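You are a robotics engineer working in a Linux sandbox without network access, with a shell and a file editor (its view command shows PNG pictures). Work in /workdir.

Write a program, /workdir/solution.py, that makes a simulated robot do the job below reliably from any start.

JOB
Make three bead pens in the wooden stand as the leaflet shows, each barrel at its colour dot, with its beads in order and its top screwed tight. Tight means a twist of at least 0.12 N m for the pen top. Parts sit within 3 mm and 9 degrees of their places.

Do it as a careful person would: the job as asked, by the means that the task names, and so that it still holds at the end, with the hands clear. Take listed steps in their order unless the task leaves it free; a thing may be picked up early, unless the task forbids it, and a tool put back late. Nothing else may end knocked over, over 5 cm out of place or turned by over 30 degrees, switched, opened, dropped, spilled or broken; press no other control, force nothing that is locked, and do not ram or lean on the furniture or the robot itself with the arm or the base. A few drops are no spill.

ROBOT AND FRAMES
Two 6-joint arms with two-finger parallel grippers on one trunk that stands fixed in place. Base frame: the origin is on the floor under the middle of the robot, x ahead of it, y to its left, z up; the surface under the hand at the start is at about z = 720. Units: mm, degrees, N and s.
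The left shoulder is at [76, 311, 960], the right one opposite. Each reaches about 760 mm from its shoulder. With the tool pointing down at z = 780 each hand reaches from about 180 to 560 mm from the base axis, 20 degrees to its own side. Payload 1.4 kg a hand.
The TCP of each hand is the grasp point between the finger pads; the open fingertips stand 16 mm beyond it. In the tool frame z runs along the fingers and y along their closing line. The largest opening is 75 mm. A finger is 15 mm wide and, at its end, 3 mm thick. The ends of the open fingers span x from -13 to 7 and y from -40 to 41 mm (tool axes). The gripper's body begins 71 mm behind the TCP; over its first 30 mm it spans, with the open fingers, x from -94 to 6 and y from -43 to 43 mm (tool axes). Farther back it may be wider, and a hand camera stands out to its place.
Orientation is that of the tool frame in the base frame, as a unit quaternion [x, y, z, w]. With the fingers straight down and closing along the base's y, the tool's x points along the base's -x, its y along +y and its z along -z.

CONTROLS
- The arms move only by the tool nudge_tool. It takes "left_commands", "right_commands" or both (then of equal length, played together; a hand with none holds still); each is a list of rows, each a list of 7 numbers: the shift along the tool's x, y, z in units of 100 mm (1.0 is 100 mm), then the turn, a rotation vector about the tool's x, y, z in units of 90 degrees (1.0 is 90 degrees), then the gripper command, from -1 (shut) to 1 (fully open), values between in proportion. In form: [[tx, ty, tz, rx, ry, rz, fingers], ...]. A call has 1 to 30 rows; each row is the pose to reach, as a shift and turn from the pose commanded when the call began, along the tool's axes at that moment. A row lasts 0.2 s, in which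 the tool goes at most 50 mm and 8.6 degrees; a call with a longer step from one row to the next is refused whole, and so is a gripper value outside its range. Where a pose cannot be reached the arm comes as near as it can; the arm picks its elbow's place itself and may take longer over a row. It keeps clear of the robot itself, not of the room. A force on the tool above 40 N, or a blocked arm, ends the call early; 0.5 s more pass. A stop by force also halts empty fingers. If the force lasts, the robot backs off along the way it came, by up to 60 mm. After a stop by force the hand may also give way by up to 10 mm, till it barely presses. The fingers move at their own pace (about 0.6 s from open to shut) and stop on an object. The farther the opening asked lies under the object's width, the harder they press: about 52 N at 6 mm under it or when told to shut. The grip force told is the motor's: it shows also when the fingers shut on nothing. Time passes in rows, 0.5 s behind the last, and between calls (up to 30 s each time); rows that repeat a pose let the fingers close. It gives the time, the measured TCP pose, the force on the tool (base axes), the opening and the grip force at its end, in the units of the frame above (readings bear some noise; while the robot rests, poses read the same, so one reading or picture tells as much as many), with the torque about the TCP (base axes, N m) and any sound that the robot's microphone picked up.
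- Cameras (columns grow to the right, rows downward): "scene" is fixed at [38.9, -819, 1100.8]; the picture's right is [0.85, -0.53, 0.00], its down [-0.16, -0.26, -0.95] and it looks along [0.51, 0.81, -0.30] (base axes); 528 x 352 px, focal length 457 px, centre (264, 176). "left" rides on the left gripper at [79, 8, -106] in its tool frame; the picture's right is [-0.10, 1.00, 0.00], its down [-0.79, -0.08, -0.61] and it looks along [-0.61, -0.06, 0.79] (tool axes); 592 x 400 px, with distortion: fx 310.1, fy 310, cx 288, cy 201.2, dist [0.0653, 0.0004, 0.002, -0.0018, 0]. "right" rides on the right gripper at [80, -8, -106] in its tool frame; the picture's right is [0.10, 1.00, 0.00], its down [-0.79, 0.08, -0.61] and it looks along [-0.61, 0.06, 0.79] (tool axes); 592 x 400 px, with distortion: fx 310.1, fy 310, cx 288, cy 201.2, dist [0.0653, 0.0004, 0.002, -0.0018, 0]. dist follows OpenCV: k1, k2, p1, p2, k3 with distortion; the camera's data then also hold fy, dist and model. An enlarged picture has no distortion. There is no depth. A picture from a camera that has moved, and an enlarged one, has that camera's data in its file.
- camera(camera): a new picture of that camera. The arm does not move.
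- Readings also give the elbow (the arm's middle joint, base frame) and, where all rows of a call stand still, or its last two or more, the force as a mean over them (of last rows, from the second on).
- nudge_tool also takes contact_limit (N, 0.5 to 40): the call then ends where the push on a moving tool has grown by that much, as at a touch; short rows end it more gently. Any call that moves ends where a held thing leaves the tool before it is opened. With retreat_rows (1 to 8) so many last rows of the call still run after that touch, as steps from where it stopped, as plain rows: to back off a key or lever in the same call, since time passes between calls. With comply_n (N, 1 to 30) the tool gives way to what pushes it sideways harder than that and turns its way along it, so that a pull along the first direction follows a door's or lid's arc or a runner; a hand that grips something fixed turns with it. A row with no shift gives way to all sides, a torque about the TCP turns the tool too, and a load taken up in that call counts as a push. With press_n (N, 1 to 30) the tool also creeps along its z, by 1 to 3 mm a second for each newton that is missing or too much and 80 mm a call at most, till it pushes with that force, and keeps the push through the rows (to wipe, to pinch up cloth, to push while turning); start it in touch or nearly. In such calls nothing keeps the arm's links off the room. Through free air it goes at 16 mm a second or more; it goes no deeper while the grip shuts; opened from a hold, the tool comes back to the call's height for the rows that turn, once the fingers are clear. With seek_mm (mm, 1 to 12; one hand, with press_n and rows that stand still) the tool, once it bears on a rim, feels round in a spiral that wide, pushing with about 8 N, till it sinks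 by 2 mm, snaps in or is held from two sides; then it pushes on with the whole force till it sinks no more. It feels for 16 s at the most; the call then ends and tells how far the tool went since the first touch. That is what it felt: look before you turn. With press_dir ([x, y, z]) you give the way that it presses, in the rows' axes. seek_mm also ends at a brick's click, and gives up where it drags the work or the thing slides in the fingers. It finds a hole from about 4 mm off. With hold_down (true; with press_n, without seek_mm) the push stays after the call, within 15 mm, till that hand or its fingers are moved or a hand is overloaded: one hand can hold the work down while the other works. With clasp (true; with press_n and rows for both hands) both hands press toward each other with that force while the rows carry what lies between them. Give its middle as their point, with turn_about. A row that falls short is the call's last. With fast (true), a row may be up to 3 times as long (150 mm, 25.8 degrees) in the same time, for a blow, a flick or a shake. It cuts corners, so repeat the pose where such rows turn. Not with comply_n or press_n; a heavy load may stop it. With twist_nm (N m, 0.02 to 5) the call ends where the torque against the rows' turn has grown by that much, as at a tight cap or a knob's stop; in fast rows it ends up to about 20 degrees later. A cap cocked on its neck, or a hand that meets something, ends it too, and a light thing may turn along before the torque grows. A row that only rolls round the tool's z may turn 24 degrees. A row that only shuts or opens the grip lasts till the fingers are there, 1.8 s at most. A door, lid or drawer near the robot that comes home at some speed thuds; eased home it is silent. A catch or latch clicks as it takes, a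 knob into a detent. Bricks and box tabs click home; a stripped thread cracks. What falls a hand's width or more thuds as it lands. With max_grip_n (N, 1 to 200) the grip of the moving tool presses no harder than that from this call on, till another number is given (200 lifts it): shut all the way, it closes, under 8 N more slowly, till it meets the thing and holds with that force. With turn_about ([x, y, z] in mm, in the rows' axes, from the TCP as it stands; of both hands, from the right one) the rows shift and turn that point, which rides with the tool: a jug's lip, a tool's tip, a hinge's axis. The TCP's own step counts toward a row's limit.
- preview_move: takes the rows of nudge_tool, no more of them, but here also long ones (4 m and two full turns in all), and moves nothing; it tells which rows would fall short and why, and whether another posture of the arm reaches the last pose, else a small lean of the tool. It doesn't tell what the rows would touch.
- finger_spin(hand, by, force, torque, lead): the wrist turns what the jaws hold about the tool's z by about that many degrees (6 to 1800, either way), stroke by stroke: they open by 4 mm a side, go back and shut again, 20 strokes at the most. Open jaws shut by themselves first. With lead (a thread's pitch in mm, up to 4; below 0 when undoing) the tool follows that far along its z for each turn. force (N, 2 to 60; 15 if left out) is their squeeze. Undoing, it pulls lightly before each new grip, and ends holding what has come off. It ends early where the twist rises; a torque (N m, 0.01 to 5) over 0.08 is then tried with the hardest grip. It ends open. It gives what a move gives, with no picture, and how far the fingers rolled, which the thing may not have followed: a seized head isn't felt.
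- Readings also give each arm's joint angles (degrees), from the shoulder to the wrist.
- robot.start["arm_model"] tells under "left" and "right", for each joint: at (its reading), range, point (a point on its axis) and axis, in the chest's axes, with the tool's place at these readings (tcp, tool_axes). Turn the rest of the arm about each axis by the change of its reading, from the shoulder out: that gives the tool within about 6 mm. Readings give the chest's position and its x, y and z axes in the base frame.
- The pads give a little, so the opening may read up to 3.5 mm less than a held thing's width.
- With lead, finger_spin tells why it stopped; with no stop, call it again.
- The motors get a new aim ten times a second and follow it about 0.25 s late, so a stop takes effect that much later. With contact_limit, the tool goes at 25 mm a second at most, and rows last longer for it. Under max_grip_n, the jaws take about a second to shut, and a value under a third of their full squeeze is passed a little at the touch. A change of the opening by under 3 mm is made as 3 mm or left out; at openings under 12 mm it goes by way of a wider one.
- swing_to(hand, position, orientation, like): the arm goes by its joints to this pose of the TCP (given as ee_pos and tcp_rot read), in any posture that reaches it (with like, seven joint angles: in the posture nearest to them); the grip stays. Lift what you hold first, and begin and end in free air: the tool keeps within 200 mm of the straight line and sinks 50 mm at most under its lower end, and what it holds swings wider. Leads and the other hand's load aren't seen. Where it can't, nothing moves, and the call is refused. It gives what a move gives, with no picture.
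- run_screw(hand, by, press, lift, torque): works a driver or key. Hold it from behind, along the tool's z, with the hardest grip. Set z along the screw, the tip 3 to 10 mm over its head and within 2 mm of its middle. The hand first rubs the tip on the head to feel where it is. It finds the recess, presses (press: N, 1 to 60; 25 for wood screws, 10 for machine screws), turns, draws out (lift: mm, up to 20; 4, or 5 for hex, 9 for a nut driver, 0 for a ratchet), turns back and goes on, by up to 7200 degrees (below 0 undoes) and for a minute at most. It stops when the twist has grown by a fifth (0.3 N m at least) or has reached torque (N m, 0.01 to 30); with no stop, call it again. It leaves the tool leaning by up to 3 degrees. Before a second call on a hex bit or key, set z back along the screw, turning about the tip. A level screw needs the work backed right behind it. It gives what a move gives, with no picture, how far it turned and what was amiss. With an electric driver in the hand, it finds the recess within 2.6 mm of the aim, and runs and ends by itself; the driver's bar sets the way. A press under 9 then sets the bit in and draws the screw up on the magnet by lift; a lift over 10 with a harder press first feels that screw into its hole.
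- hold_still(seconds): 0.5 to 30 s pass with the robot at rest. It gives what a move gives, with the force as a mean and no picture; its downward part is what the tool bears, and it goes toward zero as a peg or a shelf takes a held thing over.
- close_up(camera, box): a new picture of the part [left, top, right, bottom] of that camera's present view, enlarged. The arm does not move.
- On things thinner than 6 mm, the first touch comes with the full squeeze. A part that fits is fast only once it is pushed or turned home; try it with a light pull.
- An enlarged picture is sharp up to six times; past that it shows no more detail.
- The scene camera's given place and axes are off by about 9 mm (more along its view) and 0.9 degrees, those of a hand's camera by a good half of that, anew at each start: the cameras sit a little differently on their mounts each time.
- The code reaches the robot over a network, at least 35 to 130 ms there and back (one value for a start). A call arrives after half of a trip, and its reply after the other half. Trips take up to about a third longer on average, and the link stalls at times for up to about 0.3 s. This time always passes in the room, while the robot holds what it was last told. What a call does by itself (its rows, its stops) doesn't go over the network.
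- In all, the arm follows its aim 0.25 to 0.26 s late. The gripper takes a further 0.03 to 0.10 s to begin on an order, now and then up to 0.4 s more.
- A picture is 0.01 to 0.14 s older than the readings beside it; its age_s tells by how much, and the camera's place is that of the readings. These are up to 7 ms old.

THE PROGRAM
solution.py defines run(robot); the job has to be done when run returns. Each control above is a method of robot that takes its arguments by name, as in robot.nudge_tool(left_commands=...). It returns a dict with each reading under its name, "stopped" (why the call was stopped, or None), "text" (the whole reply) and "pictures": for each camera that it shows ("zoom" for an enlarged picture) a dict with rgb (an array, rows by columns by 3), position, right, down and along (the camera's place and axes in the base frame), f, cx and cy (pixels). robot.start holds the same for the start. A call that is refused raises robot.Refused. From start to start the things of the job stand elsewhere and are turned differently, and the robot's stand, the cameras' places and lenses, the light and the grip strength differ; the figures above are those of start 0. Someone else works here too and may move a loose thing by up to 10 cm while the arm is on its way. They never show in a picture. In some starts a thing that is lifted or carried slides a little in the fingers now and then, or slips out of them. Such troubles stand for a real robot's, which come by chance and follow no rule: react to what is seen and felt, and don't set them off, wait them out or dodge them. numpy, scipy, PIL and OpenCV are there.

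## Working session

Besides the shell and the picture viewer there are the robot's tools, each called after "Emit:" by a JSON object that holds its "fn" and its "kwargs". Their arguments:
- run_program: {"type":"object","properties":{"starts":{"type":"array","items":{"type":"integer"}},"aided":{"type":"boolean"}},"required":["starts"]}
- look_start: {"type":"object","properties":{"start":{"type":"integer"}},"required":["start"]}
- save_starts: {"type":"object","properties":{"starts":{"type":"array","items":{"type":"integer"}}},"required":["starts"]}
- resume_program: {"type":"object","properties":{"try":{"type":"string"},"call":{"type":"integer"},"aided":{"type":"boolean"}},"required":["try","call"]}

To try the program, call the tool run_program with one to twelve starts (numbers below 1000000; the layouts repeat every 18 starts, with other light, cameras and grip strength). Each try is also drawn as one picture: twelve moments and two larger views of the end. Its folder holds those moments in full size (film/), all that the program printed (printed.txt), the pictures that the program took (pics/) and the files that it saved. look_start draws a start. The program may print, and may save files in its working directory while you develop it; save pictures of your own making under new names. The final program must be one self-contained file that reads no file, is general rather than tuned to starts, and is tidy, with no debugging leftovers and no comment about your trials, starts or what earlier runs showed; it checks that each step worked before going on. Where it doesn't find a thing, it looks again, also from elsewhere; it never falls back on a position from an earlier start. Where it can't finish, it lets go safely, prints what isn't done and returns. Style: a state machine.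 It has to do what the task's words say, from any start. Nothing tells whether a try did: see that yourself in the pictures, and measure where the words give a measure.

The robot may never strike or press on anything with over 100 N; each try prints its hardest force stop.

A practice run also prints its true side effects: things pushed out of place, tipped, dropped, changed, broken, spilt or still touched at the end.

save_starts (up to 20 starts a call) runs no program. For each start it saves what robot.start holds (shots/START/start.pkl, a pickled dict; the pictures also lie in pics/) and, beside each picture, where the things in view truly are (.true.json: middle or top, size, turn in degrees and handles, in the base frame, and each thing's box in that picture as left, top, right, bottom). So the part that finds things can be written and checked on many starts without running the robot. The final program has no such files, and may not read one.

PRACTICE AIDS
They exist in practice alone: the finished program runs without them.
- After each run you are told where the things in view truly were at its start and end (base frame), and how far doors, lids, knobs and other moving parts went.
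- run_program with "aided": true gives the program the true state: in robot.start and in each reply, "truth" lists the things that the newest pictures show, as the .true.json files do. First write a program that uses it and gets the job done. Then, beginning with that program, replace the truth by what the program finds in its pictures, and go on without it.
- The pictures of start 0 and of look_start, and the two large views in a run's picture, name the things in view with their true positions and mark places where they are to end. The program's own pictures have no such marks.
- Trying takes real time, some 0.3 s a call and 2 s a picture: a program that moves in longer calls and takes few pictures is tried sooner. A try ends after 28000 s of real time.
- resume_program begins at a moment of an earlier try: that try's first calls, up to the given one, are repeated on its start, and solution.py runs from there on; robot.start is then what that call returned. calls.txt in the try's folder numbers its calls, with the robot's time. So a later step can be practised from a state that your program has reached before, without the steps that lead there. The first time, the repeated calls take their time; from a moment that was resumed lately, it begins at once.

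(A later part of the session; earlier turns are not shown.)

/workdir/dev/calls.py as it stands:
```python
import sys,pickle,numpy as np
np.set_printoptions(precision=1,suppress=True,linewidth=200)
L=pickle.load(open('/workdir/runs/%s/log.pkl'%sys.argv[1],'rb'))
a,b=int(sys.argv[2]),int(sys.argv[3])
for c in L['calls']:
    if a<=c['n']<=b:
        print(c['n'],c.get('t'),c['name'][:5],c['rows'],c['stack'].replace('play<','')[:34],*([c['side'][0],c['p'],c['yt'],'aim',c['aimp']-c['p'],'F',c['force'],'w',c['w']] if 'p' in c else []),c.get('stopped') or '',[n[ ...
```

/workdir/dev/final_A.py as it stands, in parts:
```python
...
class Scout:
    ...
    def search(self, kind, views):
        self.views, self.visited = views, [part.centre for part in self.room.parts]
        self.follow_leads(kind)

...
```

View /tmp/m.png

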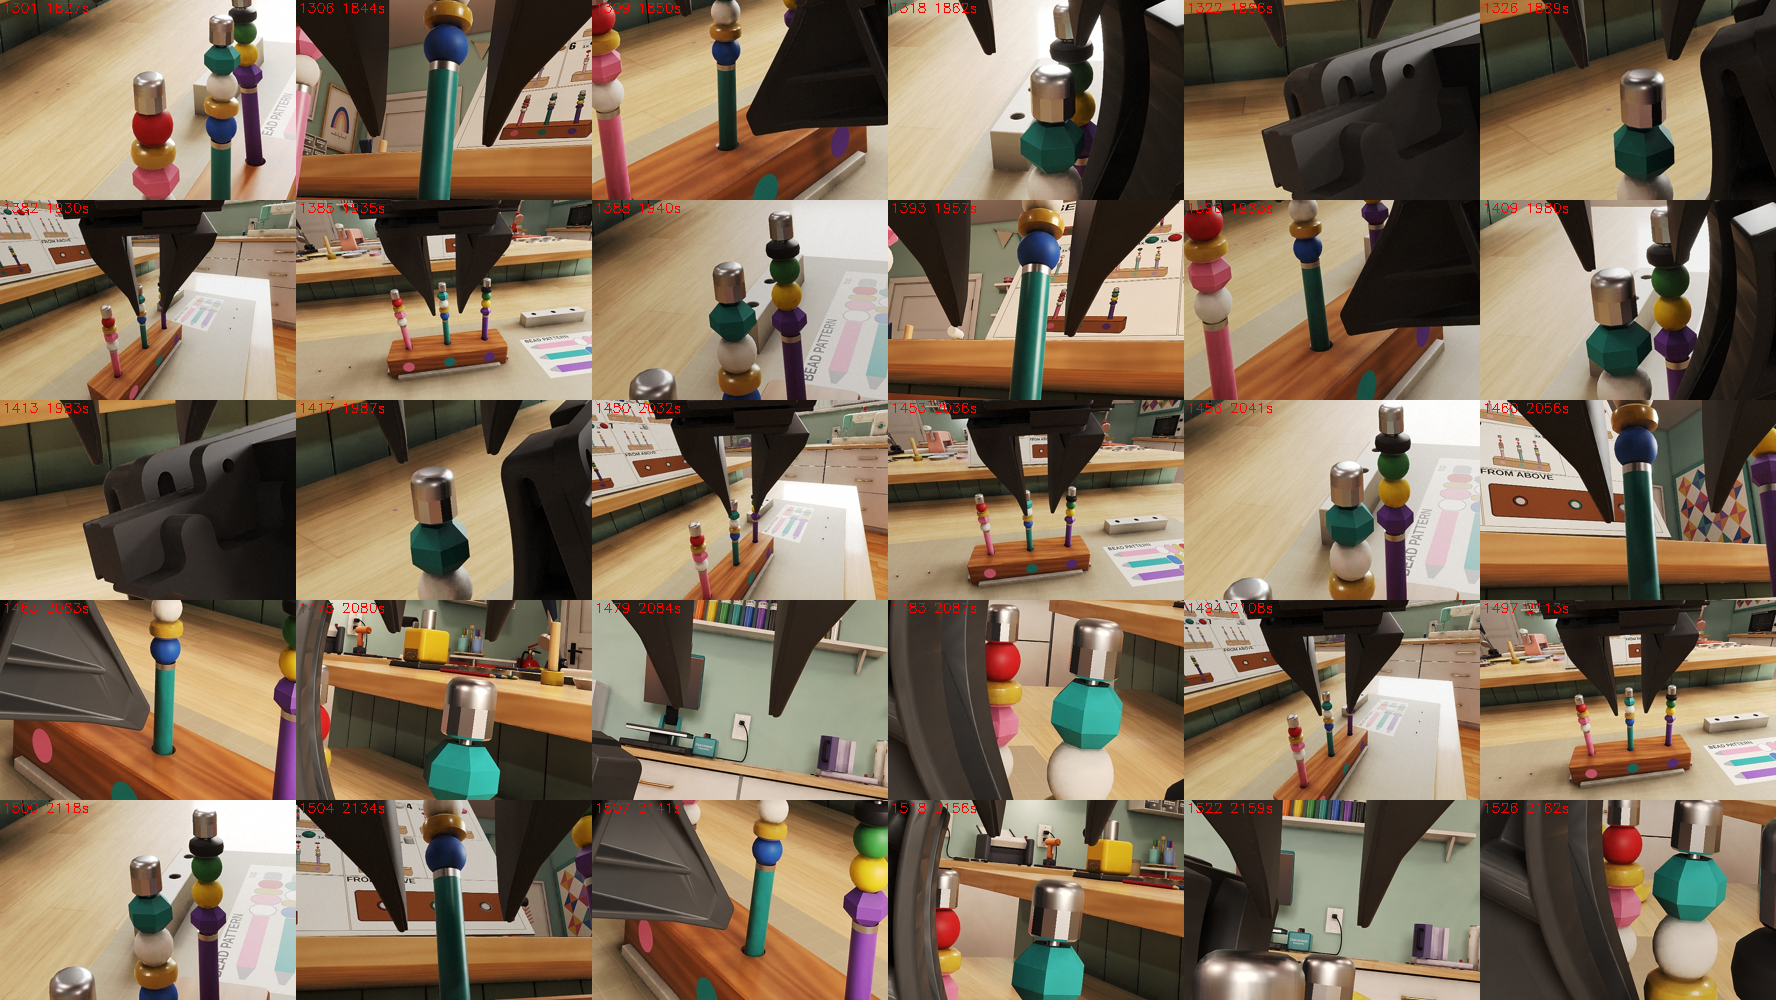

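```bash
cd /workdir; for f in runs/04[012]_*/dbg.txt; do s=$(echo $f | sed 's/.*start//; s/.dbg.txt//'); echo "== $f layout $((s%18))"; awk '/STATE screw/{c=$4} /merit/{m=$3" "$4" "$5} / stance /{printf "%s %s %s y%s t%s %s..%s m%s ", $1,c,$3,$4,$5,$6,$7,m; n=0; on=1} /stroke/{n++} /TROUBLE/{if(on){print "n="n, "->", substr($0,index($0,"TROUBLE")+8); on=0}} /STATE leave/{if(on){print "n="n,"ok"; on=0}}' $f; done | grep -v "^$" | sed 's/\.00//g' | awk '/^==/{h=$0;p=0;next} {if($0~/->/ || h~/layout 15/){if(!p){print h;p=1}; print}}'; cat dev/t3.py
```

```text
== runs/040_start101/dbg.txt layout 11
1396 teal left y10 t10 60..-20 m2.06   n=0 -> no clear way for the left arm
1408 teal left y10 t10 60..-30 m1.92   n=0 -> no clear way for the left arm
1420 teal left y10 t10 50..-20 m1.92   n=0 -> no clear way for the left arm
1432 teal left y10 t10 50..-20 m1.92   n=0 -> no clear way for the left arm
1444 teal left y10 t10 50..-10 m1.92   n=0 -> no clear way for the left arm
1456 teal left y10 t10 50..-10 m1.92   n=0 -> no clear way for the left arm
1468 teal left y-0 t10 50..-20 m1.92   n=0 -> no clear way for the left arm
1480 teal left y-0 t10 50..-20 m1.92   n=0 -> no clear way for the left arm
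1492 teal left y20 t10 90..30 m1.92   n=0 -> no clear way for the left arm
1504 teal left y20 t10 90..30 m1.92   n=0 -> no clear way for the left arm
== runs/040_start106/dbg.txt layout 16
1638 purple left y-0 t5 50..-40 m4.70   n=22 -> the fingers did not stay on the top of the purple pen
== runs/040_start92/dbg.txt layout 2
1193 pink left y20 t15 80..-10 m1.26   n=0 -> the right hand has no room to turn
1240 pink left y20 t15 80..-10 m1.26   n=0 -> the right hand has no room to turn
== runs/040_start93/dbg.txt layout 3
974 pink right y0 t5 40..-50 m0.17   n=0 -> no clear way for the right arm
988 pink right y0 t5 40..-50 m0.17   n=0 -> no clear way for the right arm
1002 pink left y10 t5 60..-30 m0.17   n=0 -> no clear way for the left arm
1015 pink left y10 t5 60..-30 m0.17   n=0 -> no clear way for the left arm
1236 teal left y-0 t0 50..-40 m0.02   n=0 -> no clear way for the left arm
1249 teal left y-0 t0 50..-40 m0.02   n=0 -> no clear way for the left arm
1590 purple left y-0 t0 50..-40 m0.03   n=0 -> no clear way for the left arm
1603 purple left y-0 t0 50..-40 m0.03   n=0 -> no clear way for the left arm
== runs/041_start110/dbg.txt layout 2
1020 pink left y20 t15 90..0 m[ 1.1 1.3 n=6 -> the right hand has no room to turn
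== runs/041_start111/dbg.txt layout 3
2123 teal left y20 t0 60..-30 m[1.1 1.2 1.2 n=0 -> the right hand has no room to turn
== runs/041_start117/dbg.txt layout 9
1548 purple right y100 t40 -40..-100 m[ 5.4 5.5 n=17 -> the left hand has no room to turn
1681 purple right y90 t45 -40..-100 m[ 5.4 5.5 n=16 -> the left hand has no room to turn
1819 purple right y70 t45 -40..-100 m[ 5.4 5.5 n=0 -> the fingers did not close on the purple barrel
1840 purple right y80 t45 -50..-100 m[ 5.4 5.5 n=0 -> the fingers did not close on the purple barrel
1863 purple right y100 t45 -40..-100 m[ 5.3 5.4 n=22 -> the top of the purple pen does not get tight
2008 purple right y90 t45 -40..-100 m[ 5.3 5.4 n=14 -> the top of the purple pen does not get tight
2132 purple right y80 t45 -50..-100 m[ 5.3 5.4 n=18 -> the top of the purple pen does not get tight
2262 purple right y50 t35 -50..-90 m[ 5.3 6. n=4 -> the left hand has no room to turn
2327 purple right y100 t40 -40..-100 m[ 5.3 5.6 n=0 -> the fingers did not close on the purple barrel
2353 purple right y80 t45 -30..-100 m[ 5.3 5.6 n=0 -> the fingers did not close on the purple barrel
== runs/041_start119/dbg.txt layout 11
1487 teal right y20 t0 50..-10 m[3.3 3.4 3.6 n=35 -> the fingers did not stay on the top of the teal pen
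1692 teal right y30 t0 50..0 m[3.3 3.4 3.6 n=4 -> the left hand has no room to turn
== runs/041_start122/dbg.txt layout 14
1472 purple left y10 t5 50..-20 m[ 3.4 3.5 n=25 -> the right hand has no room to turn
1680 purple left y-0 t5 40..-40 m[ 3.4 3.5 n=4 -> the right hand has no room to turn
== runs/041_start123/dbg.txt layout 15
1028 pink left y-80 t60 60..20 m[ 5.5 5.9 n=45 ok
1327 teal right y30 t40 0..-80 m[10.7 11.9 13.2 n=1 -> the left hand has no room to turn
1388 teal left y-30 t55 80..50 m[10.7 11.9 13.2 n=40 -> the right hand has no room to turn
1746 teal right y20 t40 -10..-80 m[10.7 11.9 13.2 n=9 ok
1826 purple right y90 t50 -10..-70 m[ 3.5 4.4 n=34 ok
== runs/041_start124/dbg.txt layout 16
1387 purple left y-0 t5 20..-20 m[ 6.9 7.4 n=8 -> the fingers did not stay on the top of the purple pen
1478 purple right y70 t55 -40..-70 m[ 6.9 7.4 n=33 -> the left hand has no room to turn
== runs/042_start126/dbg.txt layout 0
1950 purple left y10 t10 50..-30 m[ 5.9 8.3 n=5 -> the right hand has no room to turn
2075 purple right y90 t55 -30..-70 m[ 5.7 8.2 n=30 -> the fingers did not stay on the top of the purple pen
2330 purple left y-30 t25 100..50 m[ 5.7 8.2 n=30 -> the top of the purple pen does not get tight
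== runs/042_start127/dbg.txt layout 1
1966 pink right y-20 t5 30..-50 m[3. 3.4 3.4 n=42 -> the top of the pink pen does not get tight
== runs/042_start129/dbg.txt layout 3
968 teal left y20 t0 60..-30 m[0.5 1.1 1.7 n=0 -> the right hand has no room to turn
from ms import *
import time
for run,n,k in (('040_start93',974,0),('040_start93',974,1),('040_start93',974,2),('040_start101',1396,0),('040_start101',1396,1),('040_start101',1396,2),('040_start106',1640,2),('040_start92',1640,0),('040_start92',1640,1),('040_start92',1640,2)):
    j=before(run,n); pen=j.room.pens[k]
    for a in j.arms: a.q=a.joints_for(np.array([255,410*a.sign,960.]),S.attitude(20*a.sign,5))[0]; a.width=a.opening=30
    t=time.time(); ch=S.stances(j.room,pen)
    print(run,pen.socket.at.round(),'%.1fs'%(time.time()-t),[(s.holder.side[0],int(s.yaw),int(s.tilt),int(s.first),int(s.last)) for s in ch[:4]])
```

```bash
cd /workdir; awk '$1>=1327 && $1<=1830' runs/041_start123/dbg.txt | grep -v STATE | cut -c1-170 | awk 'NR<22 || NR>50'; echo; awk '$1>=1950 && $1<=2075' runs/042_start126/dbg.txt | grep -v STATE| cut -c1-170
```

```text
1327 merit [10.7 11.9 13.2 14.1 14.1 14.5 14.7 16.2 17.  18.  20.6 26.1 29.8 47.2 84.3]
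1327 stance right 30.00 40.00 0.00 -80.00
1335 holder waist [ 0.4  4.4 -3. ] True [-0.5 -0.4  0.2] 9.00 51.10 [-0.3 -0.3  1. ]
1340   top 0.69 [ 4.9 -1.1]
1344   top 0.44 [-1.2 -4.8]
1348   top 0.77 [ 3.  -1.7]
1348   centre [-4.9  0.6 -0.3] [np.float64(-0.1), np.float64(0.3), np.float64(-0.1), np.float64(-0.3)]
1356 stroke [1.  1.1 1.1] [-0.5 -2.1 -0.2] 80 M 0.06 w 21.2 [-6.3  2.5 -2.4] 0.00 -80.00 []
1370 TROUBLE the left hand has no room to turn
1384 pen moved pink [-1.6 -0.   0. ]
1384 pen moved teal [ 1.  -2.5 -0. ]
1384 pen moved purple [-2.2 -1.4 -0. ]
1387 check top 0.69 [1.2 0.1] gap 0.23
1388 merit [10.7 11.9 13.2 14.1 14.1 14.5 14.7 16.2 17.  18.  20.6 26.1 29.8 47.2 84.3]
1388 stance left -30.00 55.00 80.00 50.00
1398 holder waist [ 5.4 -4.8 -6. ] True [-0.4 -0.4 -0.3] 9.00 51.00 [-0.4  0.8 -0.3]
1404   top 0.75 [ 3.1 -1. ]
1408   top 0.66 [ 6.8 -4.1]
1412   top 0.73 [ 3.9 -2. ]
1412   centre [ 6.6  4.1 -3.7] [np.float64(-0.0), np.float64(-1.1), np.float64(-0.6), np.float64(1.8), np.float64(0.8), np.float64(-0.5)]
1430 stroke [ 0.2  0.  -0.6] [ 1.6 -2.1 -2. ] 31 M 0.04 w 21.1 [ 4.   2.6 -1.1] 80.00 50.00 []
1658 stroke [-0.1 -0.3  0.2] [-1.3  0.7  1.8] 29 M 0.09 w 11.1 [0.2 0.4 4.3] 80.00 50.00 []
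1664 stroke [-0.6 -0.2 -0.6] [-1.1  0.3  0.3] 29 M 0.05 w 11.1 [0.2 0.2 3.9] 80.00 50.00 []
1668 stroke [-0.6  0.5  0.5] [-0.8  1.1  1.6] 29 M 0.07 w 11.3 [ 1.  -1.3  4. ] 80.00 50.00 []
1676 stroke [0.9 0.7 1.5] [0.2 1.  2.6] 29 M 0.11 w 11.1 [0.5 0.  4.7] 80.00 50.00 []
1680 stroke [ 1.2 -0.4 -1.3] [-1.1  0.2 -0.5] 29 M 0.13 w 11.1 [0.7 0.1 3.9] 80.00 50.00 []
1686 stroke [0.1 0.2 1.5] [-0.4  1.1  2.7] 29 M 0.09 w 11.2 [0.8 0.4 4.8] 80.00 50.00 []
1690 stroke [-0.3 -0.5 -0.5] [-0.9  0.1  1. ] 29 M 0.12 w 11.1 [ 1.1 -0.5  4. ] 80.00 50.00 []
1694 stroke [ 1.4 -0.5 -0.3] [-1.   0.4  0.7] 29 M 0.08 w 11.1 [ 0.5 -0.1  5.3] 80.00 50.00 []
1698 stroke [-0.2 -0.2  0.6] [-0.9  1.4  1.8] 29 M 0.13 w 11.3 [-0.2 -0.9  4.5] 80.00 50.00 []
1714 stroke [ 0.4 -0.3 -3. ] [-0.6  0.6 -1.6] 29 M 0.11 w 11.1 [ 0.4 -0.1  5.5] 80.00 50.00 []
1728 TROUBLE the right hand has no room to turn
1742 pen moved pink [-0.1  0.7 -0. ]
1742 pen moved teal [ 2.9 -0.3 -0. ]
1742 pen moved purple [-0.7 -1.  -0. ]
1745 check top 0.75 [-3.  -2.3] gap 0.21
1746 merit [10.7 11.9 13.2 14.1 14.1 14.5 14.7 16.2 17.  18.  20.6 26.1 29.8 47.2 84.3]
1746 stance right 20.00 40.00 -10.00 -80.00
1755 holder waist [-0.7  4.1 -4. ] True [-0.7  0.1 -1. ] 9.00 51.10 [ 0.  -0.4  1.5]
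1760   top 0.74 [-2.7 -2.6]
1764   top 0.48 [ 0.2 -9.6]
1768   top 0.71 [-3.2 -2.1]
1768   centre [ 2.6 -0.7 -6.1] [np.float64(0.3), np.float64(-2.6), np.float64(-0.1), np.float64(5.5), np.float64(1.8), np.float64(-2.5)]
1776 stroke [-0.5  1.9  0.3] [-1.6 -2.5  1.9] 70 M 0.07 w 21.2 [-7.1  1.3 -1. ] -10.00 -80.00 []
1780 stroke [ 0.7  0.2 -0.3] [-1.  -2.3  1.5] 71 M 0.08 w 21.2 [-8.   1.9 -0.9] -10.00 -80.00 []
1784 stroke [ 1.4  0.3 -0.4] [-1.8 -1.2  0.7] 70 M 0.09 w 21.2 [-8.4  1.7 -1.4] -10.00 -80.00 []
1788 stroke [ 1.6 -0.4  0.3] [ 1.3 -0.7  0.8] 70 M 0.11 w 11.1 [-6.4  1.3 -0.2] -10.00 -80.00 []
1792 stroke [-1.9 -0.2  1.1] [0.5 0.9 1.4] 70 M 0.12 w 11.2 [-7.1  2.  -0.4] -10.00 -80.00 []
1800 stroke [-0.3 -1.   0.6] [ 0.3 -0.6  1.5] 69 M 0.12 w 11.1 [-6.2  1.8 -0.2] -10.00 -80.00 []
1804 stroke [-0.7  1.1 -0.9] [ 0.3  0.2 -0.6] 69 M 0.23 w 11.3 [-6.8  1.6  0.3] -10.00 -80.00 []
1810 stroke [-1.4 -0.2 -0.8] [0.6 0.1 0.2] 45 M 0.25 w 11.2 [-8.3  1.8  0.6] -35.00 -80.00 []
1814 stroke [ 0.6 -1.   1.4] [ 0.6 -1.   1.4] 45 M 0.26 w 11.1 [-7.3  1.1  0.1] -35.00 -80.00 []
1825 check top 0.74 [ 0.8 -2. ] gap 0.20
1826 merit [ 3.5  4.4  5.6  7.2  8.1 10.1 10.8 11.8 12.3 12.7 14.2 15.4 15.7 16.8 20.9 23.9 45.2 51.  60.1 79.2]
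1826 stance right 90.00 50.00 -10.00 -70.00

1950 merit [  5.9   8.3   8.3   8.4   8.5   9.7   9.7   9.8   9.9  10.2  10.7  11.1  14.   14.5  14.6  16.2  17.1  19.2  21.3  36.2 162. ]
1950 stance left 10.00 10.00 50.00 -30.00
1957   side 0.82 [0.7 0.8] 0.95 [-0.7 -0.8]
1973 holder shift [-2.4 -1.4 -1.2] own [ 0.  -1.6 -0.4] False [-0.5  0.4 -2.3] 9.10 51.90 [ 1.4 -4.3 -0.1]
1979   top 0.66 [-7.7  2. ]
1983   top 0.67 [0.7 5. ]
1987   top 0.75 [-3.2  4.8]
1987   centre [ 5.5  5.3 -0.4] [np.float64(0.6), np.float64(-0.3), np.float64(0.5), np.float64(0.2), np.float64(-0.7), np.float64(0.0)]
2009 stroke [-0.1 -0.4  0.5] [5.2 1.8 3.4] 81 M 0.03 w 21.3 [-1.6 -1.  -0.8] 50.00 -30.00 ['stops so far: 2']
2013 stroke [ 1.5  0.4 -1. ] [2.3 2.6 0.8] 80 M 0.03 w 21.1 [-2.3 -0.1 -0.1] 50.00 -30.00 ['stops so far: 2']
2029 stroke [0.2 0.2 0.5] [0.9 2.9 3.2] 80 M 0.06 w 21.1 [-7.6 -3.  -1. ] 50.00 -30.00 ['stops so far: 2']
2037 stroke [1.5 0.4 1.6] [-0.3 -0.   2.1] 80 M 0.05 w 11.0 [-3.5 -1.2  1.1] 50.00 -30.00 ['stops so far: 2']
2041 stroke [ 0.1 -0.   0.1] [-2.4  1.2 -1.2] 80 M 0.02 w 11.4 [-0.5  0.6  0.4] 50.00 -30.00 ['stops so far: 2']
2055 TROUBLE the right hand has no room to turn
2069 pen moved pink [-3.5  2.5  0. ]
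2069 pen moved teal [-1.4  1.9 -0. ]
2069 pen moved purple [-1.9  4.6 -0. ]
2074 check top 0.66 [ 0.5 -1.7] gap 0.09
2075 merit [  5.7   8.2   8.4   8.5   8.7   9.3   9.6   9.6   9.8   9.8  10.5  11.9  13.2  14.1  15.8  16.4  18.   20.1  38.  162. ]
2075 stance right 90.00 55.00 -30.00 -70.00
```

```bash
cd /workdir/dev; python3 calls.py 041_start123 1345 1378 | cut -c1-230; python3 calls.py 042_start126 2040 2066 | cut -c1-230
```

```text
1345 None previ 9 allowed<follow<pivot<find_top  ['every row is in reach']
1346 1875.2 nudge 9 follow<pivot<find_top<tighten l [564.4  55.7 905.4] [-39.9  40. ] aim [ 0.1 -0.1 -6.7] F [-5.6  1.9 -1.4] w 21.2  
1347 1876.3 hold_ 0 rest<look<find_top<tighten<screw l [564.4  55.7 905.9] [-40.   40.1] aim [ 0.1 -0.1 -7.2] F [-5.4  1.1 -0.3] w 21.2  
1348 None close 0 look<find_top<tighten<screw<run  
1349 None previ 6 allowed<follow<go<hover  ['every row is in reach']
1350 1878.2 nudge 6 follow<go<hover<tighten l [561.1  58.2 882.5] [-39.8  40.4] aim [-0.8  0.5 -3. ] F [ 3.8 -1.3  0.8] w 21.1  
1351 None previ 3 allowed<trim<settle<hover  ['every row is in reach']
1352 1879.3 nudge 3 trim<settle<hover<tighten l [560.8  58.3 882.7] [-39.8  40.3] aim [-0.5 -0.9 -0.6] F [ 3.5 -1.   1.1] w 21.1  
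1353 None previ 10 allowed<follow<pivot<stroke  ['every row is in reach']
1354 1882.0 nudge 10 follow<pivot<stroke<tighten l [559.5  55.8 885.3] [-0.  40.3] aim [-1.8 -3.6 -8. ] F [-4.5  3.5 -0.3] w 21.2  
1355 None previ 17 allowed<follow<pivot<stroke  ['every row is in reach']
1356 1886.0 nudge 17 follow<pivot<stroke<tighten l [563.2  58.7 884.1] [-79.9  39.7] aim [-1.3  0.6 -6.8] F [-6.3  2.5 -2.4] w 21.2  
1357 None previ 17 allowed<follow<pivot<stroke  ['every row is in reach']
1358 1890.0 nudge 17 follow<pivot<stroke<tighten l [556.6  68.5 880.9] [ 1.2 39.2] aim [  0.3 -16.6  -4.4] F [-5.9  5.5  0.2] w 21.1  
1359 None previ 6 allowed<trim<settle<stroke  ['every row is in reach']
1360 1891.8 nudge 6 trim<settle<stroke<tighten l [556.2  67.5 882.3] [ 1. 39.] aim [  1.6 -22.4  -0.5] F [0.2 2.5 1.7] w 20.9  
1361 None previ 6 allowed<trim<settle<stroke  ['every row is in reach']
1362 1893.6 nudge 6 trim<settle<stroke<tighten l [556.1  67.  882.2] [ 1.  38.9] aim [  1.8 -24.9   0.1] F [-1.   3.9  0.2] w 20.9  
1363 None previ 6 allowed<trim<settle<stroke  ['every row is in reach']
1364 1895.4 nudge 6 trim<settle<stroke<tighten l [556.1  66.7 882.2] [ 0.9 38.9] aim [  1.9 -27.8   0.7] F [-1.3  3.2 -0.1] w 20.8  
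1365 None previ 6 allowed<trim<settle<stroke  ['every row is in reach']
1366 1897.2 nudge 6 trim<settle<stroke<tighten l [556.2  66.2 882.3] [ 0.8 38.9] aim [  1.7 -30.7   1.3] F [1.3 1.6 2.1] w 20.8  
1367 None previ 6 allowed<trim<settle<stroke  ['every row is in reach']
1368 1899.0 nudge 6 trim<settle<stroke<tighten l [556.8  65.6 882.5] [ 0.6 39. ] aim [  1.2 -33.4   1.7] F [1.  2.3 1.9] w 20.8  
1369 None previ 6 allowed<trim<settle<stroke  ['every row is in reach']
1370 1900.8 nudge 6 trim<settle<stroke<tighten l [557.   65.1 882.5] [ 0.6 39.1] aim [  1.2 -36.    2.5] F [1.9 2.4 1.8] w 20.7  
1371 None previ 3 allowed<grip<leave_pen<leave  ['every row is in reach']
1372 1902.0 nudge 3 grip<leave_pen<leave<run l [556.9  65.2 882.4] [ 0.6 39.1] aim [  0.4 -23.9   0.2] F [-0.8  3.1  1.5] w 20.8  
1373 None previ 7 allowed<follow<go<shift  ['every row is in reach']
1374 1904.0 nudge 7 follow<go<shift<leave_pen l [557.1  54.7 916.2] [-1.  38.5] aim [ 0.3 -7.2 21. ] F [ 0.3  0.5 -1.9] w 21.2  
1375 1905.3 nudge 3 grip<leave_pen<leave<run r [560.6  53.3 787.9] [29.9 71.3] aim [-1.1  1.4 -3. ] F [-1.3 -1.2  0.7] w 24.1  
1376 1907.2 nudge 7 follow<go<shift<leave_pen r [539.2  35.7 787.5] [29.2 70.6] aim [ 2.   5.5 18.6] F [ 2.6  2.5 -3. ] w 24.1  
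1377 1911.4 nudge 18 follow<travel<park<leave_pen l [264.4 402.6 962.9] [18.9  6.5] aim [-5.  -3.  -0.4] F [2.3 0.7 1. ] w 21.2  
1378 1916.7 nudge 23 follow<travel<park<leave_pen r [ 254.  -411.7  964. ] [-19.7   5.5] aim [-0.4 -3.1  7. ] F [ 0.4 -0.1 -1.8] w 24.1  
2040 None previ 17 allowed<follow<pivot<stroke  ['every row is in reach']
2041 3056.4 nudge 17 follow<pivot<stroke<tighten r [ 516.5 -115.1  883.6] [-29.7   9.4] aim [ 6.  -3.8 -2.6] F [-0.5  0.6  0.4] w 11.4  ['stops so far: 2']
2042 None previ 17 allowed<follow<pivot<stroke  ['every row is in reach']
2043 3060.6 nudge 17 follow<pivot<stroke<tighten r [ 520.8 -117.3  882.4] [49.8  9.7] aim [-3.   5.  14.3] F [ 4.   1.  -0.2] w 21.3  ['stops so far: 2']
2044 None previ 6 allowed<trim<settle<stroke  ['every row is in reach']
2045 3062.5 nudge 6 trim<settle<stroke<tighten r [ 520.2 -117.6  883. ] [49.9  9.6] aim [0.1 3.4 6.7] F [-1.5 -0.3 -0.9] w 21.3  ['stops so far: 2']
2046 None previ 3 allowed<trim<settle<stroke  ['every row is in reach']
2047 3064.1 nudge 3 trim<settle<stroke<tighten r [ 525.4 -115.2  897.4] [49.9 11.3] aim [-4.8  1.2 -7.4] F [-3.5 -2.9 -0.2] w 21.3  ['stops so far: 2']
2048 None previ 6 allowed<trim<settle<stroke  ['every row is in reach']
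2049 3066.1 nudge 6 trim<settle<stroke<tighten r [ 515.4 -119.3  875.4] [49.9  7.4] aim [-1.1  2.5  1.5] F [-2.  -0.6 -0.7] w 21.3  ['stops so far: 2']
2050 None previ 6 allowed<trim<settle<stroke  ['every row is in reach']
2051 3068.1 nudge 6 trim<settle<stroke<tighten r [ 516.3 -119.   874.3] [49.9  7.6] aim [ 2.2  3.5 15.2] F [6.7 3.3 0.4] w 21.3  ['stops so far: 2']
2052 None previ 6 allowed<trim<settle<stroke  ['every row is in reach']
2053 3070.1 nudge 6 trim<settle<stroke<tighten r [ 522.3 -116.5  883.5] [49.9  9.4] aim [ 0.6  2.7 14.3] F [6.8 3.1 0.1] w 21.3  ['stops so far: 2']
2054 None previ 6 allowed<trim<settle<stroke  ['every row is in reach']
2055 3072.1 nudge 6 trim<settle<stroke<tighten r [ 521.6 -116.6  890.6] [50.   9.9] aim [-1.7  1.4  1.9] F [-2.9 -2.2 -1. ] w 21.3  ['stops so far: 2']
2056 None previ 3 allowed<grip<leave_pen<leave  ['every row is in reach']
2057 3073.4 nudge 3 grip<leave_pen<leave<run r [ 521.6 -116.6  890.7] [50.   9.9] aim [-0.5  1.9  3.5] F [-2.4 -1.9 -1.9] w 21.3  ['stops so far: 2']
2058 None previ 7 allowed<follow<go<shift  ['every row is in reach']
2059 3075.8 nudge 7 follow<go<shift<leave_pen r [ 535.  -111.1  932.7] [49.8 14.8] aim [ 3.2  2.1 -4.3] F [-1.2 -0.1  0.1] w 21.3  ['stops so far: 2']
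2060 3077.2 nudge 3 grip<leave_pen<leave<run l [ 502.  -123.8  787.5] [ 9.4 70.5] aim [ 3.1  1.3 -0. ] F [-1.6  4.2  0.9] w 24.2  ['stops so far: 2']
2061 3079.2 nudge 7 follow<go<shift<leave_pen l [ 478.8 -122.   778.6] [ 9.5 70.1] aim [-2.  -1.1 15.9] F [ 2.8 -5.3 -2.6] w 24.2  ['stops so far: 2']
2062 3083.3 nudge 17 follow<travel<park<leave_pen r [ 256.2 -408.5  961.6] [-20.3   5.8] aim [-8.6  0.8 -0.6] F [ 2.3 -1.2  1.7] w 21.3  ['stops so far: 2']
2063 3088.9 nudge 24 follow<travel<park<leave_pen l [253.5 409.2 959.9] [20.   4.9] aim [1.8 1.2 6.9] F [ 0.2  0.  -2.7] w 24.2  ['stops so far: 2']
2064 3094.4 nudge 23 follow<travel<face<surroundings r [407.5 -58.4 907.4] [ 3.5 29.5] aim [7.3 4.1 0. ] F [-3.  -3.7 -0.6] w 21.3  ['stops so far: 2']
2065 3095.5 hold_ 0 rest<look<surroundings<find_pens<i r [409.3 -56.9 908.1] [ 3.5 30. ] aim [ 5.5  2.7 -0.7] F [-2.  -2.6 -0.1] w 21.3  ['stops so far: 2']
2066 None close 0 look<surroundings<find_pens<inspec  
```

```bash
cd /workdir; python3 - <<'EOF'
import glob,re,numpy as np
rows=[]
for f in sorted(glob.glob('runs/04[012]_*/dbg.txt')):
    T={}; cur=None
    def flush(end):
        if not cur or len(cur['s'])<6: return
        s=np.array(cur['s']); op=s[:3,1]; g=s[3:]
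        loose=g[g[:,2]<1100,1]; mid=g[(g[:,2]>=1100)&(g[:,2]<1400),1]; late=g[g[:,2]>1560,1]
        m=lambda x:'%5.2f'%np.median(x) if len(x) else '    -'
        print(f[5:17],cur['c'][:4],cur['st'],'open',' '.join('%5.2f'%x for x in op),'| loose',m(loose),'sd %.2f n%2d'%(loose.std() if len(loose) else 0,len(loose)),'mid',m(mid),'late',m(late),'n',len(late),'turned %d'%g[-1,2],end[:30])
        if len(loose)>3: rows.append((np.median(loose)-op.mean(), (np.median(late)-np.median(loose)) if len(late) else np.nan,(np.median(late)-op.mean()) if len(late) else np.nan))
    for l in open(f):
        w=l.split()
        if 'STATE screw' in l: cur=dict(c=w[3],s=[])
        elif cur and w[1]=='stance': cur['st']='%s%4d t%2d'%(w[2][0],float(w[3]),float(w[4]))
        elif cur and w[1]=='stroke':
            a,M=re.search(r'(-?\d+) M (-?[\d.]+)',l).groups()
            if len(cur['s'])>=3: T[cur['c']]=T.get(cur['c'],0)+max(int(a),10)
            cur['s'].append((int(a),float(M),T.get(cur['c'],0)))
        elif cur and w[1]=='TROUBLE': flush(l.split('TROUBLE')[1].strip()); cur=None
        elif cur and 'STATE leave' in l: flush(''); cur=None
r=np.array(rows); print(np.nanpercentile(r,[0,5,25,50,75,95,100],axis=0).round(3))
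EOF
```

```text
040_start100 pink r -10 t15 open  0.07  0.03  0.09 | loose  0.05 sd 0.02 n12 mid  0.08 late  0.24 n 3 turned 1704 
040_start100 teal r  20 t20 open  0.05  0.06  0.04 | loose  0.09 sd 0.02 n21 mid  0.10 late  0.21 n 2 turned 1629 
040_start100 purp r  50 t40 open  0.11  0.08  0.08 | loose  0.09 sd 0.02 n27 mid  0.09 late     - n 0 turned 1560 
040_start101 pink l -90 t35 open  0.07  0.05  0.07 | loose  0.08 sd 0.02 n12 mid  0.07 late  0.23 n 7 turned 1845 
040_start102 pink r   0 t20 open -0.00  0.04  0.04 | loose  0.07 sd 0.02 n18 mid  0.06 late  0.28 n 1 turned 1571 
040_start102 teal l -30 t60 open  0.06  0.08  0.04 | loose  0.08 sd 0.02 n37 mid  0.10 late     - n 0 turned 1498 
040_start102 purp l  20 t15 open -0.00  0.05  0.04 | loose  0.06 sd 0.02 n24 mid  0.06 late  0.13 n 9 turned 1954 
040_start103 pink r  30 t 0 open  0.04  0.01  0.00 | loose  0.06 sd 0.02 n12 mid  0.06 late  0.25 n 1 turned 1564 
040_start103 teal r  30 t 0 open  0.04  0.05  0.02 | loose  0.04 sd 0.02 n12 mid  0.04 late  0.21 n 5 turned 1745 
040_start103 purp r  70 t 5 open  0.04  0.02  0.05 | loose  0.05 sd 0.02 n12 mid  0.07 late  0.09 n 7 turned 2062 
040_start106 pink l-100 t40 open  0.07  0.09  0.04 | loose  0.08 sd 0.02 n12 mid  0.09 late  0.21 n 7 turned 1842 
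040_start106 teal l  10 t10 open  0.05  0.07  0.05 | loose  0.06 sd 0.02 n12 mid  0.05 late  0.28 n 2 turned 1609 
040_start106 purp l   0 t 5 open  0.02  0.02  0.02 | loose  0.05 sd 0.02 n12 mid  0.03 late  0.12 n 2 turned 1596 the fingers did not stay on th
040_start107 pink r  30 t 5 open  0.02  0.04  0.04 | loose  0.06 sd 0.01 n12 mid  0.09 late  0.26 n 2 turned 1612 
040_start107 teal r -10 t10 open  0.05  0.02  0.05 | loose  0.07 sd 0.02 n13 mid  0.07 late  0.21 n 1 turned 1571 
040_start107 purp r  90 t30 open  0.07  0.07  0.10 | loose  0.08 sd 0.02 n12 mid  0.08 late  0.28 n 4 turned 1707 
040_start90/ pink l-100 t45 open  0.03  0.02  0.09 | loose  0.10 sd 0.01 n13 mid  0.12 late  0.28 n 3 turned 1661 
040_start90/ teal l -30 t20 open  0.01  0.05  0.01 | loose  0.05 sd 0.02 n15 mid  0.07 late     - n 0 turned 1560 
040_start90/ purp l  10 t10 open  0.05  0.03  0.02 | loose  0.05 sd 0.03 n13 mid  0.04 late  0.17 n 2 turned 1614 
040_start92/ pink l -70 t35 open  0.02  0.05  0.08 | loose  0.07 sd 0.02 n12 mid  0.06 late  0.24 n 3 turned 1662 
040_start92/ teal l  10 t10 open  0.10  0.07  0.04 | loose  0.06 sd 0.02 n12 mid  0.07 late  0.26 n 3 turned 1654 
040_start92/ purp l   0 t 0 open  0.04  0.04  0.07 | loose  0.05 sd 0.01 n12 mid  0.06 late  0.27 n 2 turned 1607 
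040_start93/ pink l   0 t 5 open  0.03 -0.00  0.01 | loose  0.05 sd 0.02 n12 mid  0.07 late  0.27 n 2 turned 1610 
040_start93/ teal l  20 t 0 open  0.01  0.04  0.02 | loose  0.06 sd 0.02 n24 mid  0.05 late  0.27 n 1 turned 1567 
040_start95/ pink r   0 t 5 open  0.04  0.01  0.02 | loose  0.04 sd 0.02 n12 mid  0.06 late  0.28 n 3 turned 1651 
040_start95/ teal r  20 t15 open  0.06  0.08  0.06 | loose  0.06 sd 0.02 n12 mid  0.06 late  0.29 n 2 turned 1625 
040_start95/ purp r  90 t35 open  0.05  0.05  0.06 | loose  0.09 sd 0.02 n12 mid  0.07 late  0.32 n 1 turned 1576 
040_start96/ pink l -80 t40 open  0.07  0.09  0.07 | loose  0.10 sd 0.02 n13 mid  0.11 late  0.27 n 3 turned 1651 
040_start96/ teal l -30 t25 open  0.05  0.06  0.06 | loose  0.08 sd 0.01 n12 mid  0.10 late  0.33 n 2 turned 1617 
040_start96/ purp r  80 t20 open  0.06  0.02  0.04 | loose  0.08 sd 0.02 n12 mid  0.06 late  0.31 n 1 turned 1573 
040_start97/ pink l -80 t35 open  0.03  0.04  0.05 | loose  0.08 sd 0.02 n12 mid  0.07 late  0.26 n 2 turned 1622 
040_start97/ teal l -30 t15 open  0.05  0.02  0.01 | loose  0.07 sd 0.03 n12 mid  0.07 late     - n 0 turned 1527 
040_start97/ purp l -10 t 5 open  0.08  0.03  0.07 | loose  0.04 sd 0.02 n12 mid  0.06 late  0.29 n 2 turned 1609 
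041_start109 pink r -10 t 5 open  0.04  0.08  0.06 | loose  0.06 sd 0.02 n12 mid  0.06 late  0.28 n 2 turned 1646 
041_start109 teal l -20 t 5 open  0.03  0.02  0.01 | loose  0.05 sd 0.02 n12 mid  0.03 late  0.16 n 3 turned 1654 
041_start109 purp l -20 t 0 open  0.05 -0.01  0.04 | loose  0.05 sd 0.02 n12 mid  0.09 late  0.24 n 2 turned 1615 
041_start110 pink l  20 t15 open  0.44  0.01  0.04 | loose  0.18 sd 0.06 n 3 mid     - late     - n 0 turned 234 the right hand has no room to 
041_start110 pink l -80 t35 open  0.07  0.09  0.07 | loose  0.08 sd 0.02 n 9 mid  0.09 late  0.27 n 4 turned 1759 
041_start110 teal l -10 t10 open  0.04  0.04  0.03 | loose  0.04 sd 0.02 n12 mid  0.05 late  0.32 n 1 turned 1568 
041_start110 purp l   0 t 5 open  0.02  0.03  0.02 | loose  0.04 sd 0.02 n12 mid  0.09 late  0.25 n 2 turned 1613 
041_start111 pink l  20 t 0 open  0.02 -0.01  0.02 | loose  0.04 sd 0.02 n26 mid  0.04 late  0.24 n 2 turned 1611 
041_start111 teal r -20 t10 open  0.05  0.05  0.00 | loose  0.06 sd 0.02 n12 mid  0.06 late  0.20 n 1 turned 1568 
041_start113 pink r   0 t 5 open  0.07  0.02  0.04 | loose  0.05 sd 0.02 n12 mid  0.03 late  0.23 n 3 turned 1651 
041_start113 teal r  20 t15 open  0.00  0.02  0.04 | loose  0.06 sd 0.02 n12 mid  0.08 late  0.21 n 1 turned 1575 
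041_start113 purp r  80 t35 open  0.07  0.08  0.07 | loose  0.08 sd 0.02 n12 mid  0.08 late  0.26 n 2 turned 1619 
041_start116 pink r   0 t 0 open  0.03  0.08  0.05 | loose  0.07 sd 0.02 n22 mid  0.08 late  0.29 n 3 turned 1664 
041_start116 teal r -10 t 0 open  0.04  0.01  0.05 | loose  0.05 sd 0.02 n22 mid  0.07 late  0.26 n 1 turned 1575 
041_start116 purp r 100 t35 open  0.09  0.06  0.09 | loose  0.08 sd 0.02 n12 mid  0.07 late  0.29 n 3 turned 1664 
041_start117 pink r   0 t10 open  0.03 -0.01  0.03 | loose  0.05 sd 0.02 n13 mid  0.06 late  0.25 n 1 turned 1577 
041_start117 teal r -10 t10 open  0.02  0.07  0.01 | loose  0.05 sd 0.02 n12 mid  0.09 late  0.26 n 2 turned 1611 
041_start117 purp r 100 t40 open  0.08  0.09  0.09 | loose  0.10 sd 0.02 n14 mid     - late     - n 0 turned 841 the left hand has no room to t
041_start117 purp r  90 t45 open  0.07  0.10  0.06 | loose  0.09 sd 0.02 n 4 mid  0.12 late  0.18 n 2 turned 1606 the left hand has no room to t
041_start117 purp r 100 t45 open  0.11  0.10  0.07 | loose     - sd 0.00 n 0 mid     - late  0.08 n 19 turned 2440 the top of the purple pen does
041_start117 purp r  90 t45 open  0.10  0.12  0.07 | loose     - sd 0.00 n 0 mid     - late  0.09 n 11 turned 2847 the top of the purple pen does
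041_start117 purp r  80 t45 open  0.06  0.09  0.08 | loose     - sd 0.00 n 0 mid     - late  0.09 n 15 turned 3269 the top of the purple pen does
041_start119 teal r  20 t 0 open  0.07  0.08  0.04 | loose  0.06 sd 0.01 n18 mid  0.08 late  0.11 n 6 turned 1889 the fingers did not stay on th
041_start119 purp l -20 t 5 open  0.01  0.06  0.02 | loose  0.05 sd 0.02 n12 mid  0.05 late  0.28 n 2 turned 1608 
041_start120 pink r  10 t20 open  0.05  0.07  0.04 | loose  0.08 sd 0.02 n15 mid  0.07 late  0.12 n 9 turned 1939 
041_start120 teal l   0 t30 open  0.03  0.08  0.06 | loose  0.07 sd 0.02 n21 mid  0.08 late     - n 0 turned 1537 
041_start120 purp l -10 t25 open  0.03  0.05  0.04 | loose  0.06 sd 0.02 n15 mid  0.07 late     - n 0 turned 1558 
041_start121 pink l -90 t40 open  0.03  0.08  0.03 | loose  0.10 sd 0.02 n15 mid  0.08 late  0.26 n 2 turned 1626 
041_start121 teal r  30 t 0 open  0.02  0.02  0.03 | loose  0.04 sd 0.02 n15 mid  0.04 late  0.21 n 4 turned 1705 
041_start121 purp r  80 t 0 open  0.08  0.03  0.04 | loose  0.05 sd 0.02 n12 mid  0.07 late  0.18 n 10 turned 2156 
041_start122 pink l-100 t35 open  0.07  0.06  0.04 | loose  0.10 sd 0.02 n12 mid  0.09 late  0.31 n 2 turned 1614 
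041_start122 teal l  10 t10 open  0.01  0.03  0.02 | loose  0.05 sd 0.02 n18 mid  0.04 late     - n 0 turned 1525 
041_start122 purp l  10 t 5 open  0.04  0.00  0.07 | loose  0.06 sd 0.02 n15 mid  0.07 late     - n 0 turned 1507 the right hand has no room to 
041_start123 pink l -80 t60 open  0.08  0.09  0.08 | loose  0.12 sd 0.02 n27 mid  0.12 late  0.20 n 3 turned 1663 
041_start123 teal l -30 t55 open  0.04  0.11  0.08 | loose  0.10 sd 0.02 n37 mid     - late     - n 0 turned 1083 the right hand has no room to 
041_start123 teal r  20 t40 open  0.07  0.08  0.09 | loose     - sd 0.00 n 0 mid  0.12 late     - n 0 turned 1451 
041_start123 purp r  90 t50 open  0.06  0.11  0.10 | loose  0.13 sd 0.02 n18 mid  0.12 late  0.23 n 5 turned 1761 
041_start124 pink l-100 t35 open  0.06  0.08  0.05 | loose  0.10 sd 0.02 n12 mid  0.10 late  0.28 n 2 turned 1618 
041_start124 teal l -30 t20 open  0.05  0.07  0.04 | loose  0.07 sd 0.02 n12 mid  0.08 late  0.27 n 3 turned 1669 
041_start124 purp l   0 t 5 open  0.03  0.03  0.05 | loose  0.05 sd 0.03 n 5 mid     - late     - n 0 turned 116 the fingers did not stay on th
041_start124 purp r  70 t55 open  0.05  0.06  0.05 | loose  0.08 sd 0.02 n30 mid     - late     - n 0 turned 1015 the left hand has no room to t
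041_start124 purp l -30 t25 open  0.05  0.10  0.03 | loose  0.09 sd 0.01 n 2 mid  0.10 late  0.24 n 1 turned 1573 
042_start126 pink l-100 t40 open  0.06  0.04  0.05 | loose  0.08 sd 0.02 n15 mid  0.11 late  0.27 n 1 turned 1603 
042_start126 purp r  90 t55 open  0.07  0.09  0.05 | loose  0.11 sd 0.02 n23 mid  0.12 late     - n 0 turned 1226 the fingers did not stay on th
042_start126 purp l -30 t25 open  0.11  0.12  0.04 | loose     - sd 0.00 n 0 mid  0.05 late  0.16 n 21 turned 2472 the top of the purple pen does
042_start126 purp r  70 t50 open  0.07  0.08  0.09 | loose     - sd 0.00 n 0 mid     - late  0.25 n 5 turned 2618 
042_start127 pink r -20 t 5 open  0.08  0.00  0.09 | loose  0.09 sd 0.02 n13 mid  0.08 late  0.16 n 19 turned 2401 the top of the pink pen does n
042_start127 pink l  10 t10 open  0.03  0.01  0.00 | loose     - sd 0.00 n 0 mid     - late  0.23 n 3 turned 2567 
042_start127 purp l -10 t 0 open -0.00  0.05  0.01 | loose  0.04 sd 0.02 n12 mid  0.04 late  0.26 n 2 turned 1611 
042_start128 pink l -80 t40 open  0.07  0.05  0.04 | loose  0.08 sd 0.02 n12 mid  0.07 late  0.32 n 1 turned 1574 
042_start129 pink r -20 t 0 open -0.02  0.07 -0.00 | loose  0.05 sd 0.02 n22 mid  0.06 late     - n 0 turned 1552 
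042_start129 teal l -20 t 0 open  0.01  0.04  0.05 | loose  0.05 sd 0.02 n15 mid  0.05 late     - n 0 turned 1550 
042_start130 pink r  20 t 0 open  0.01  0.04  0.05 | loose  0.06 sd 0.02 n12 mid  0.05 late  0.20 n 3 turned 1652 
042_start130 purp l  10 t10 open -0.01  0.02  0.02 | loose  0.05 sd 0.02 n13 mid  0.04 late  0.16 n 2 turned 1649 
042_start131 pink r   0 t 5 open  0.04  0.03  0.04 | loose  0.05 sd 0.02 n13 mid  0.04 late  0.24 n 2 turned 1641 
042_start131 teal r -10 t10 open  0.03  0.01  0.05 | loose  0.04 sd 0.02 n13 mid  0.06 late  0.18 n 1 turned 1565 
042_start131 purp r  90 t40 open  0.06  0.09  0.10 | loose  0.08 sd 0.03 n12 mid  0.09 late  0.23 n 7 turned 1843 
042_start132 pink l -90 t40 open  0.06  0.07  0.05 | loose  0.08 sd 0.02 n15 mid  0.09 late  0.29 n 2 turned 1647 
042_start132 teal l -30 t40 open  0.12  0.08  0.10 | loose  0.09 sd 0.02 n27 mid  0.10 late  0.30 n 3 turned 1676 
042_start132 purp r  90 t40 open  0.08  0.04  0.09 | loose  0.08 sd 0.02 n12 mid  0.08 late  0.25 n 4 turned 1709 
042_start133 pink l-100 t40 open  0.07  0.10  0.04 | loose  0.08 sd 0.02 n12 mid  0.09 late  0.24 n 4 turned 1708 
042_start133 teal l -30 t35 open  0.06  0.05  0.05 | loose  0.07 sd 0.02 n21 mid  0.08 late     - n 0 turned 1537 
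042_start133 purp l -30 t 5 open -0.01  0.05  0.02 | loose  0.06 sd 0.02 n13 mid  0.06 late  0.27 n 1 turned 1602 
042_start134 pink r   0 t 0 open  0.04  0.03  0.05 | loose  0.04 sd 0.02 n15 mid  0.06 late  0.24 n 3 turned 1661 
042_start134 teal r  10 t 0 open  0.02  0.04  0.09 | loose  0.05 sd 0.02 n15 mid  0.05 late  0.18 n 9 turned 1928 
042_start134 purp r  90 t40 open  0.06  0.02  0.03 | loose  0.08 sd 0.03 n12 mid  0.07 late  0.32 n 2 turned 1618 
042_start135 pink r  10 t 5 open  0.04 -0.00  0.04 | loose  0.06 sd 0.02 n12 mid  0.05 late  0.25 n 2 turned 1610 
042_start136 pink r -10 t10 open  0.03  0.04  0.06 | loose  0.07 sd 0.02 n13 mid  0.04 late  0.21 n 3 turned 1687 
042_start136 teal r  30 t45 open  0.06  0.05  0.05 | loose  0.09 sd 0.02 n27 mid  0.09 late  0.29 n 1 turned 1598 
042_start136 purp r  60 t40 open  0.07  0.09  0.06 | loose  0.11 sd 0.02 n21 mid  0.09 late  0.28 n 1 turned 1582 
042_start137 pink l -90 t40 open  0.09  0.04  0.08 | loose  0.08 sd 0.02 n12 mid  0.10 late  0.21 n 4 turned 1706 
042_start137 teal r  30 t 0 open  0.06  0.06  0.04 | loose  0.06 sd 0.03 n18 mid  0.08 late  0.06 n 7 turned 1937 
042_start137 purp l  20 t 0 open  0.03 -0.01 -0.01 | loose  0.05 sd 0.02 n12 mid  0.06 late  0.15 n 11 turned 2098 
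[[-0.02   0.     0.007]
 [-0.007  0.07   0.1  ]
 [ 0.008  0.14   0.155]
 [ 0.02   0.19   0.2  ]
 [ 0.033  0.21   0.23 ]
 [ 0.043  0.24   0.267]
 [ 0.053  0.28   0.283]]
```

```bash
cd /workdir; cmp solution.py dev/final_A.py && echo same; ls src; wc -l src/*.py; ls runs | tail -15
```

```text
same
00_head.py
05_things.py
10_arm.py
20_view.py
30_find.py
40_calibrate.py
50_room.py
55_grips.py
60_survey.py
70_work.py
80_job.py
    80 src/00_head.py
   128 src/05_things.py
   416 src/10_arm.py
   188 src/20_view.py
   327 src/30_find.py
    79 src/40_calibrate.py
   251 src/50_room.py
   229 src/55_grips.py
   309 src/60_survey.py
   517 src/70_work.py
   209 src/80_job.py
  2733 total
042_start137
043_start130
044_start130
045_start138
045_start139
045_start140
045_start141
045_start142
045_start143
045_start144
045_start145
045_start146
045_start147
045_start148
045_start149
```

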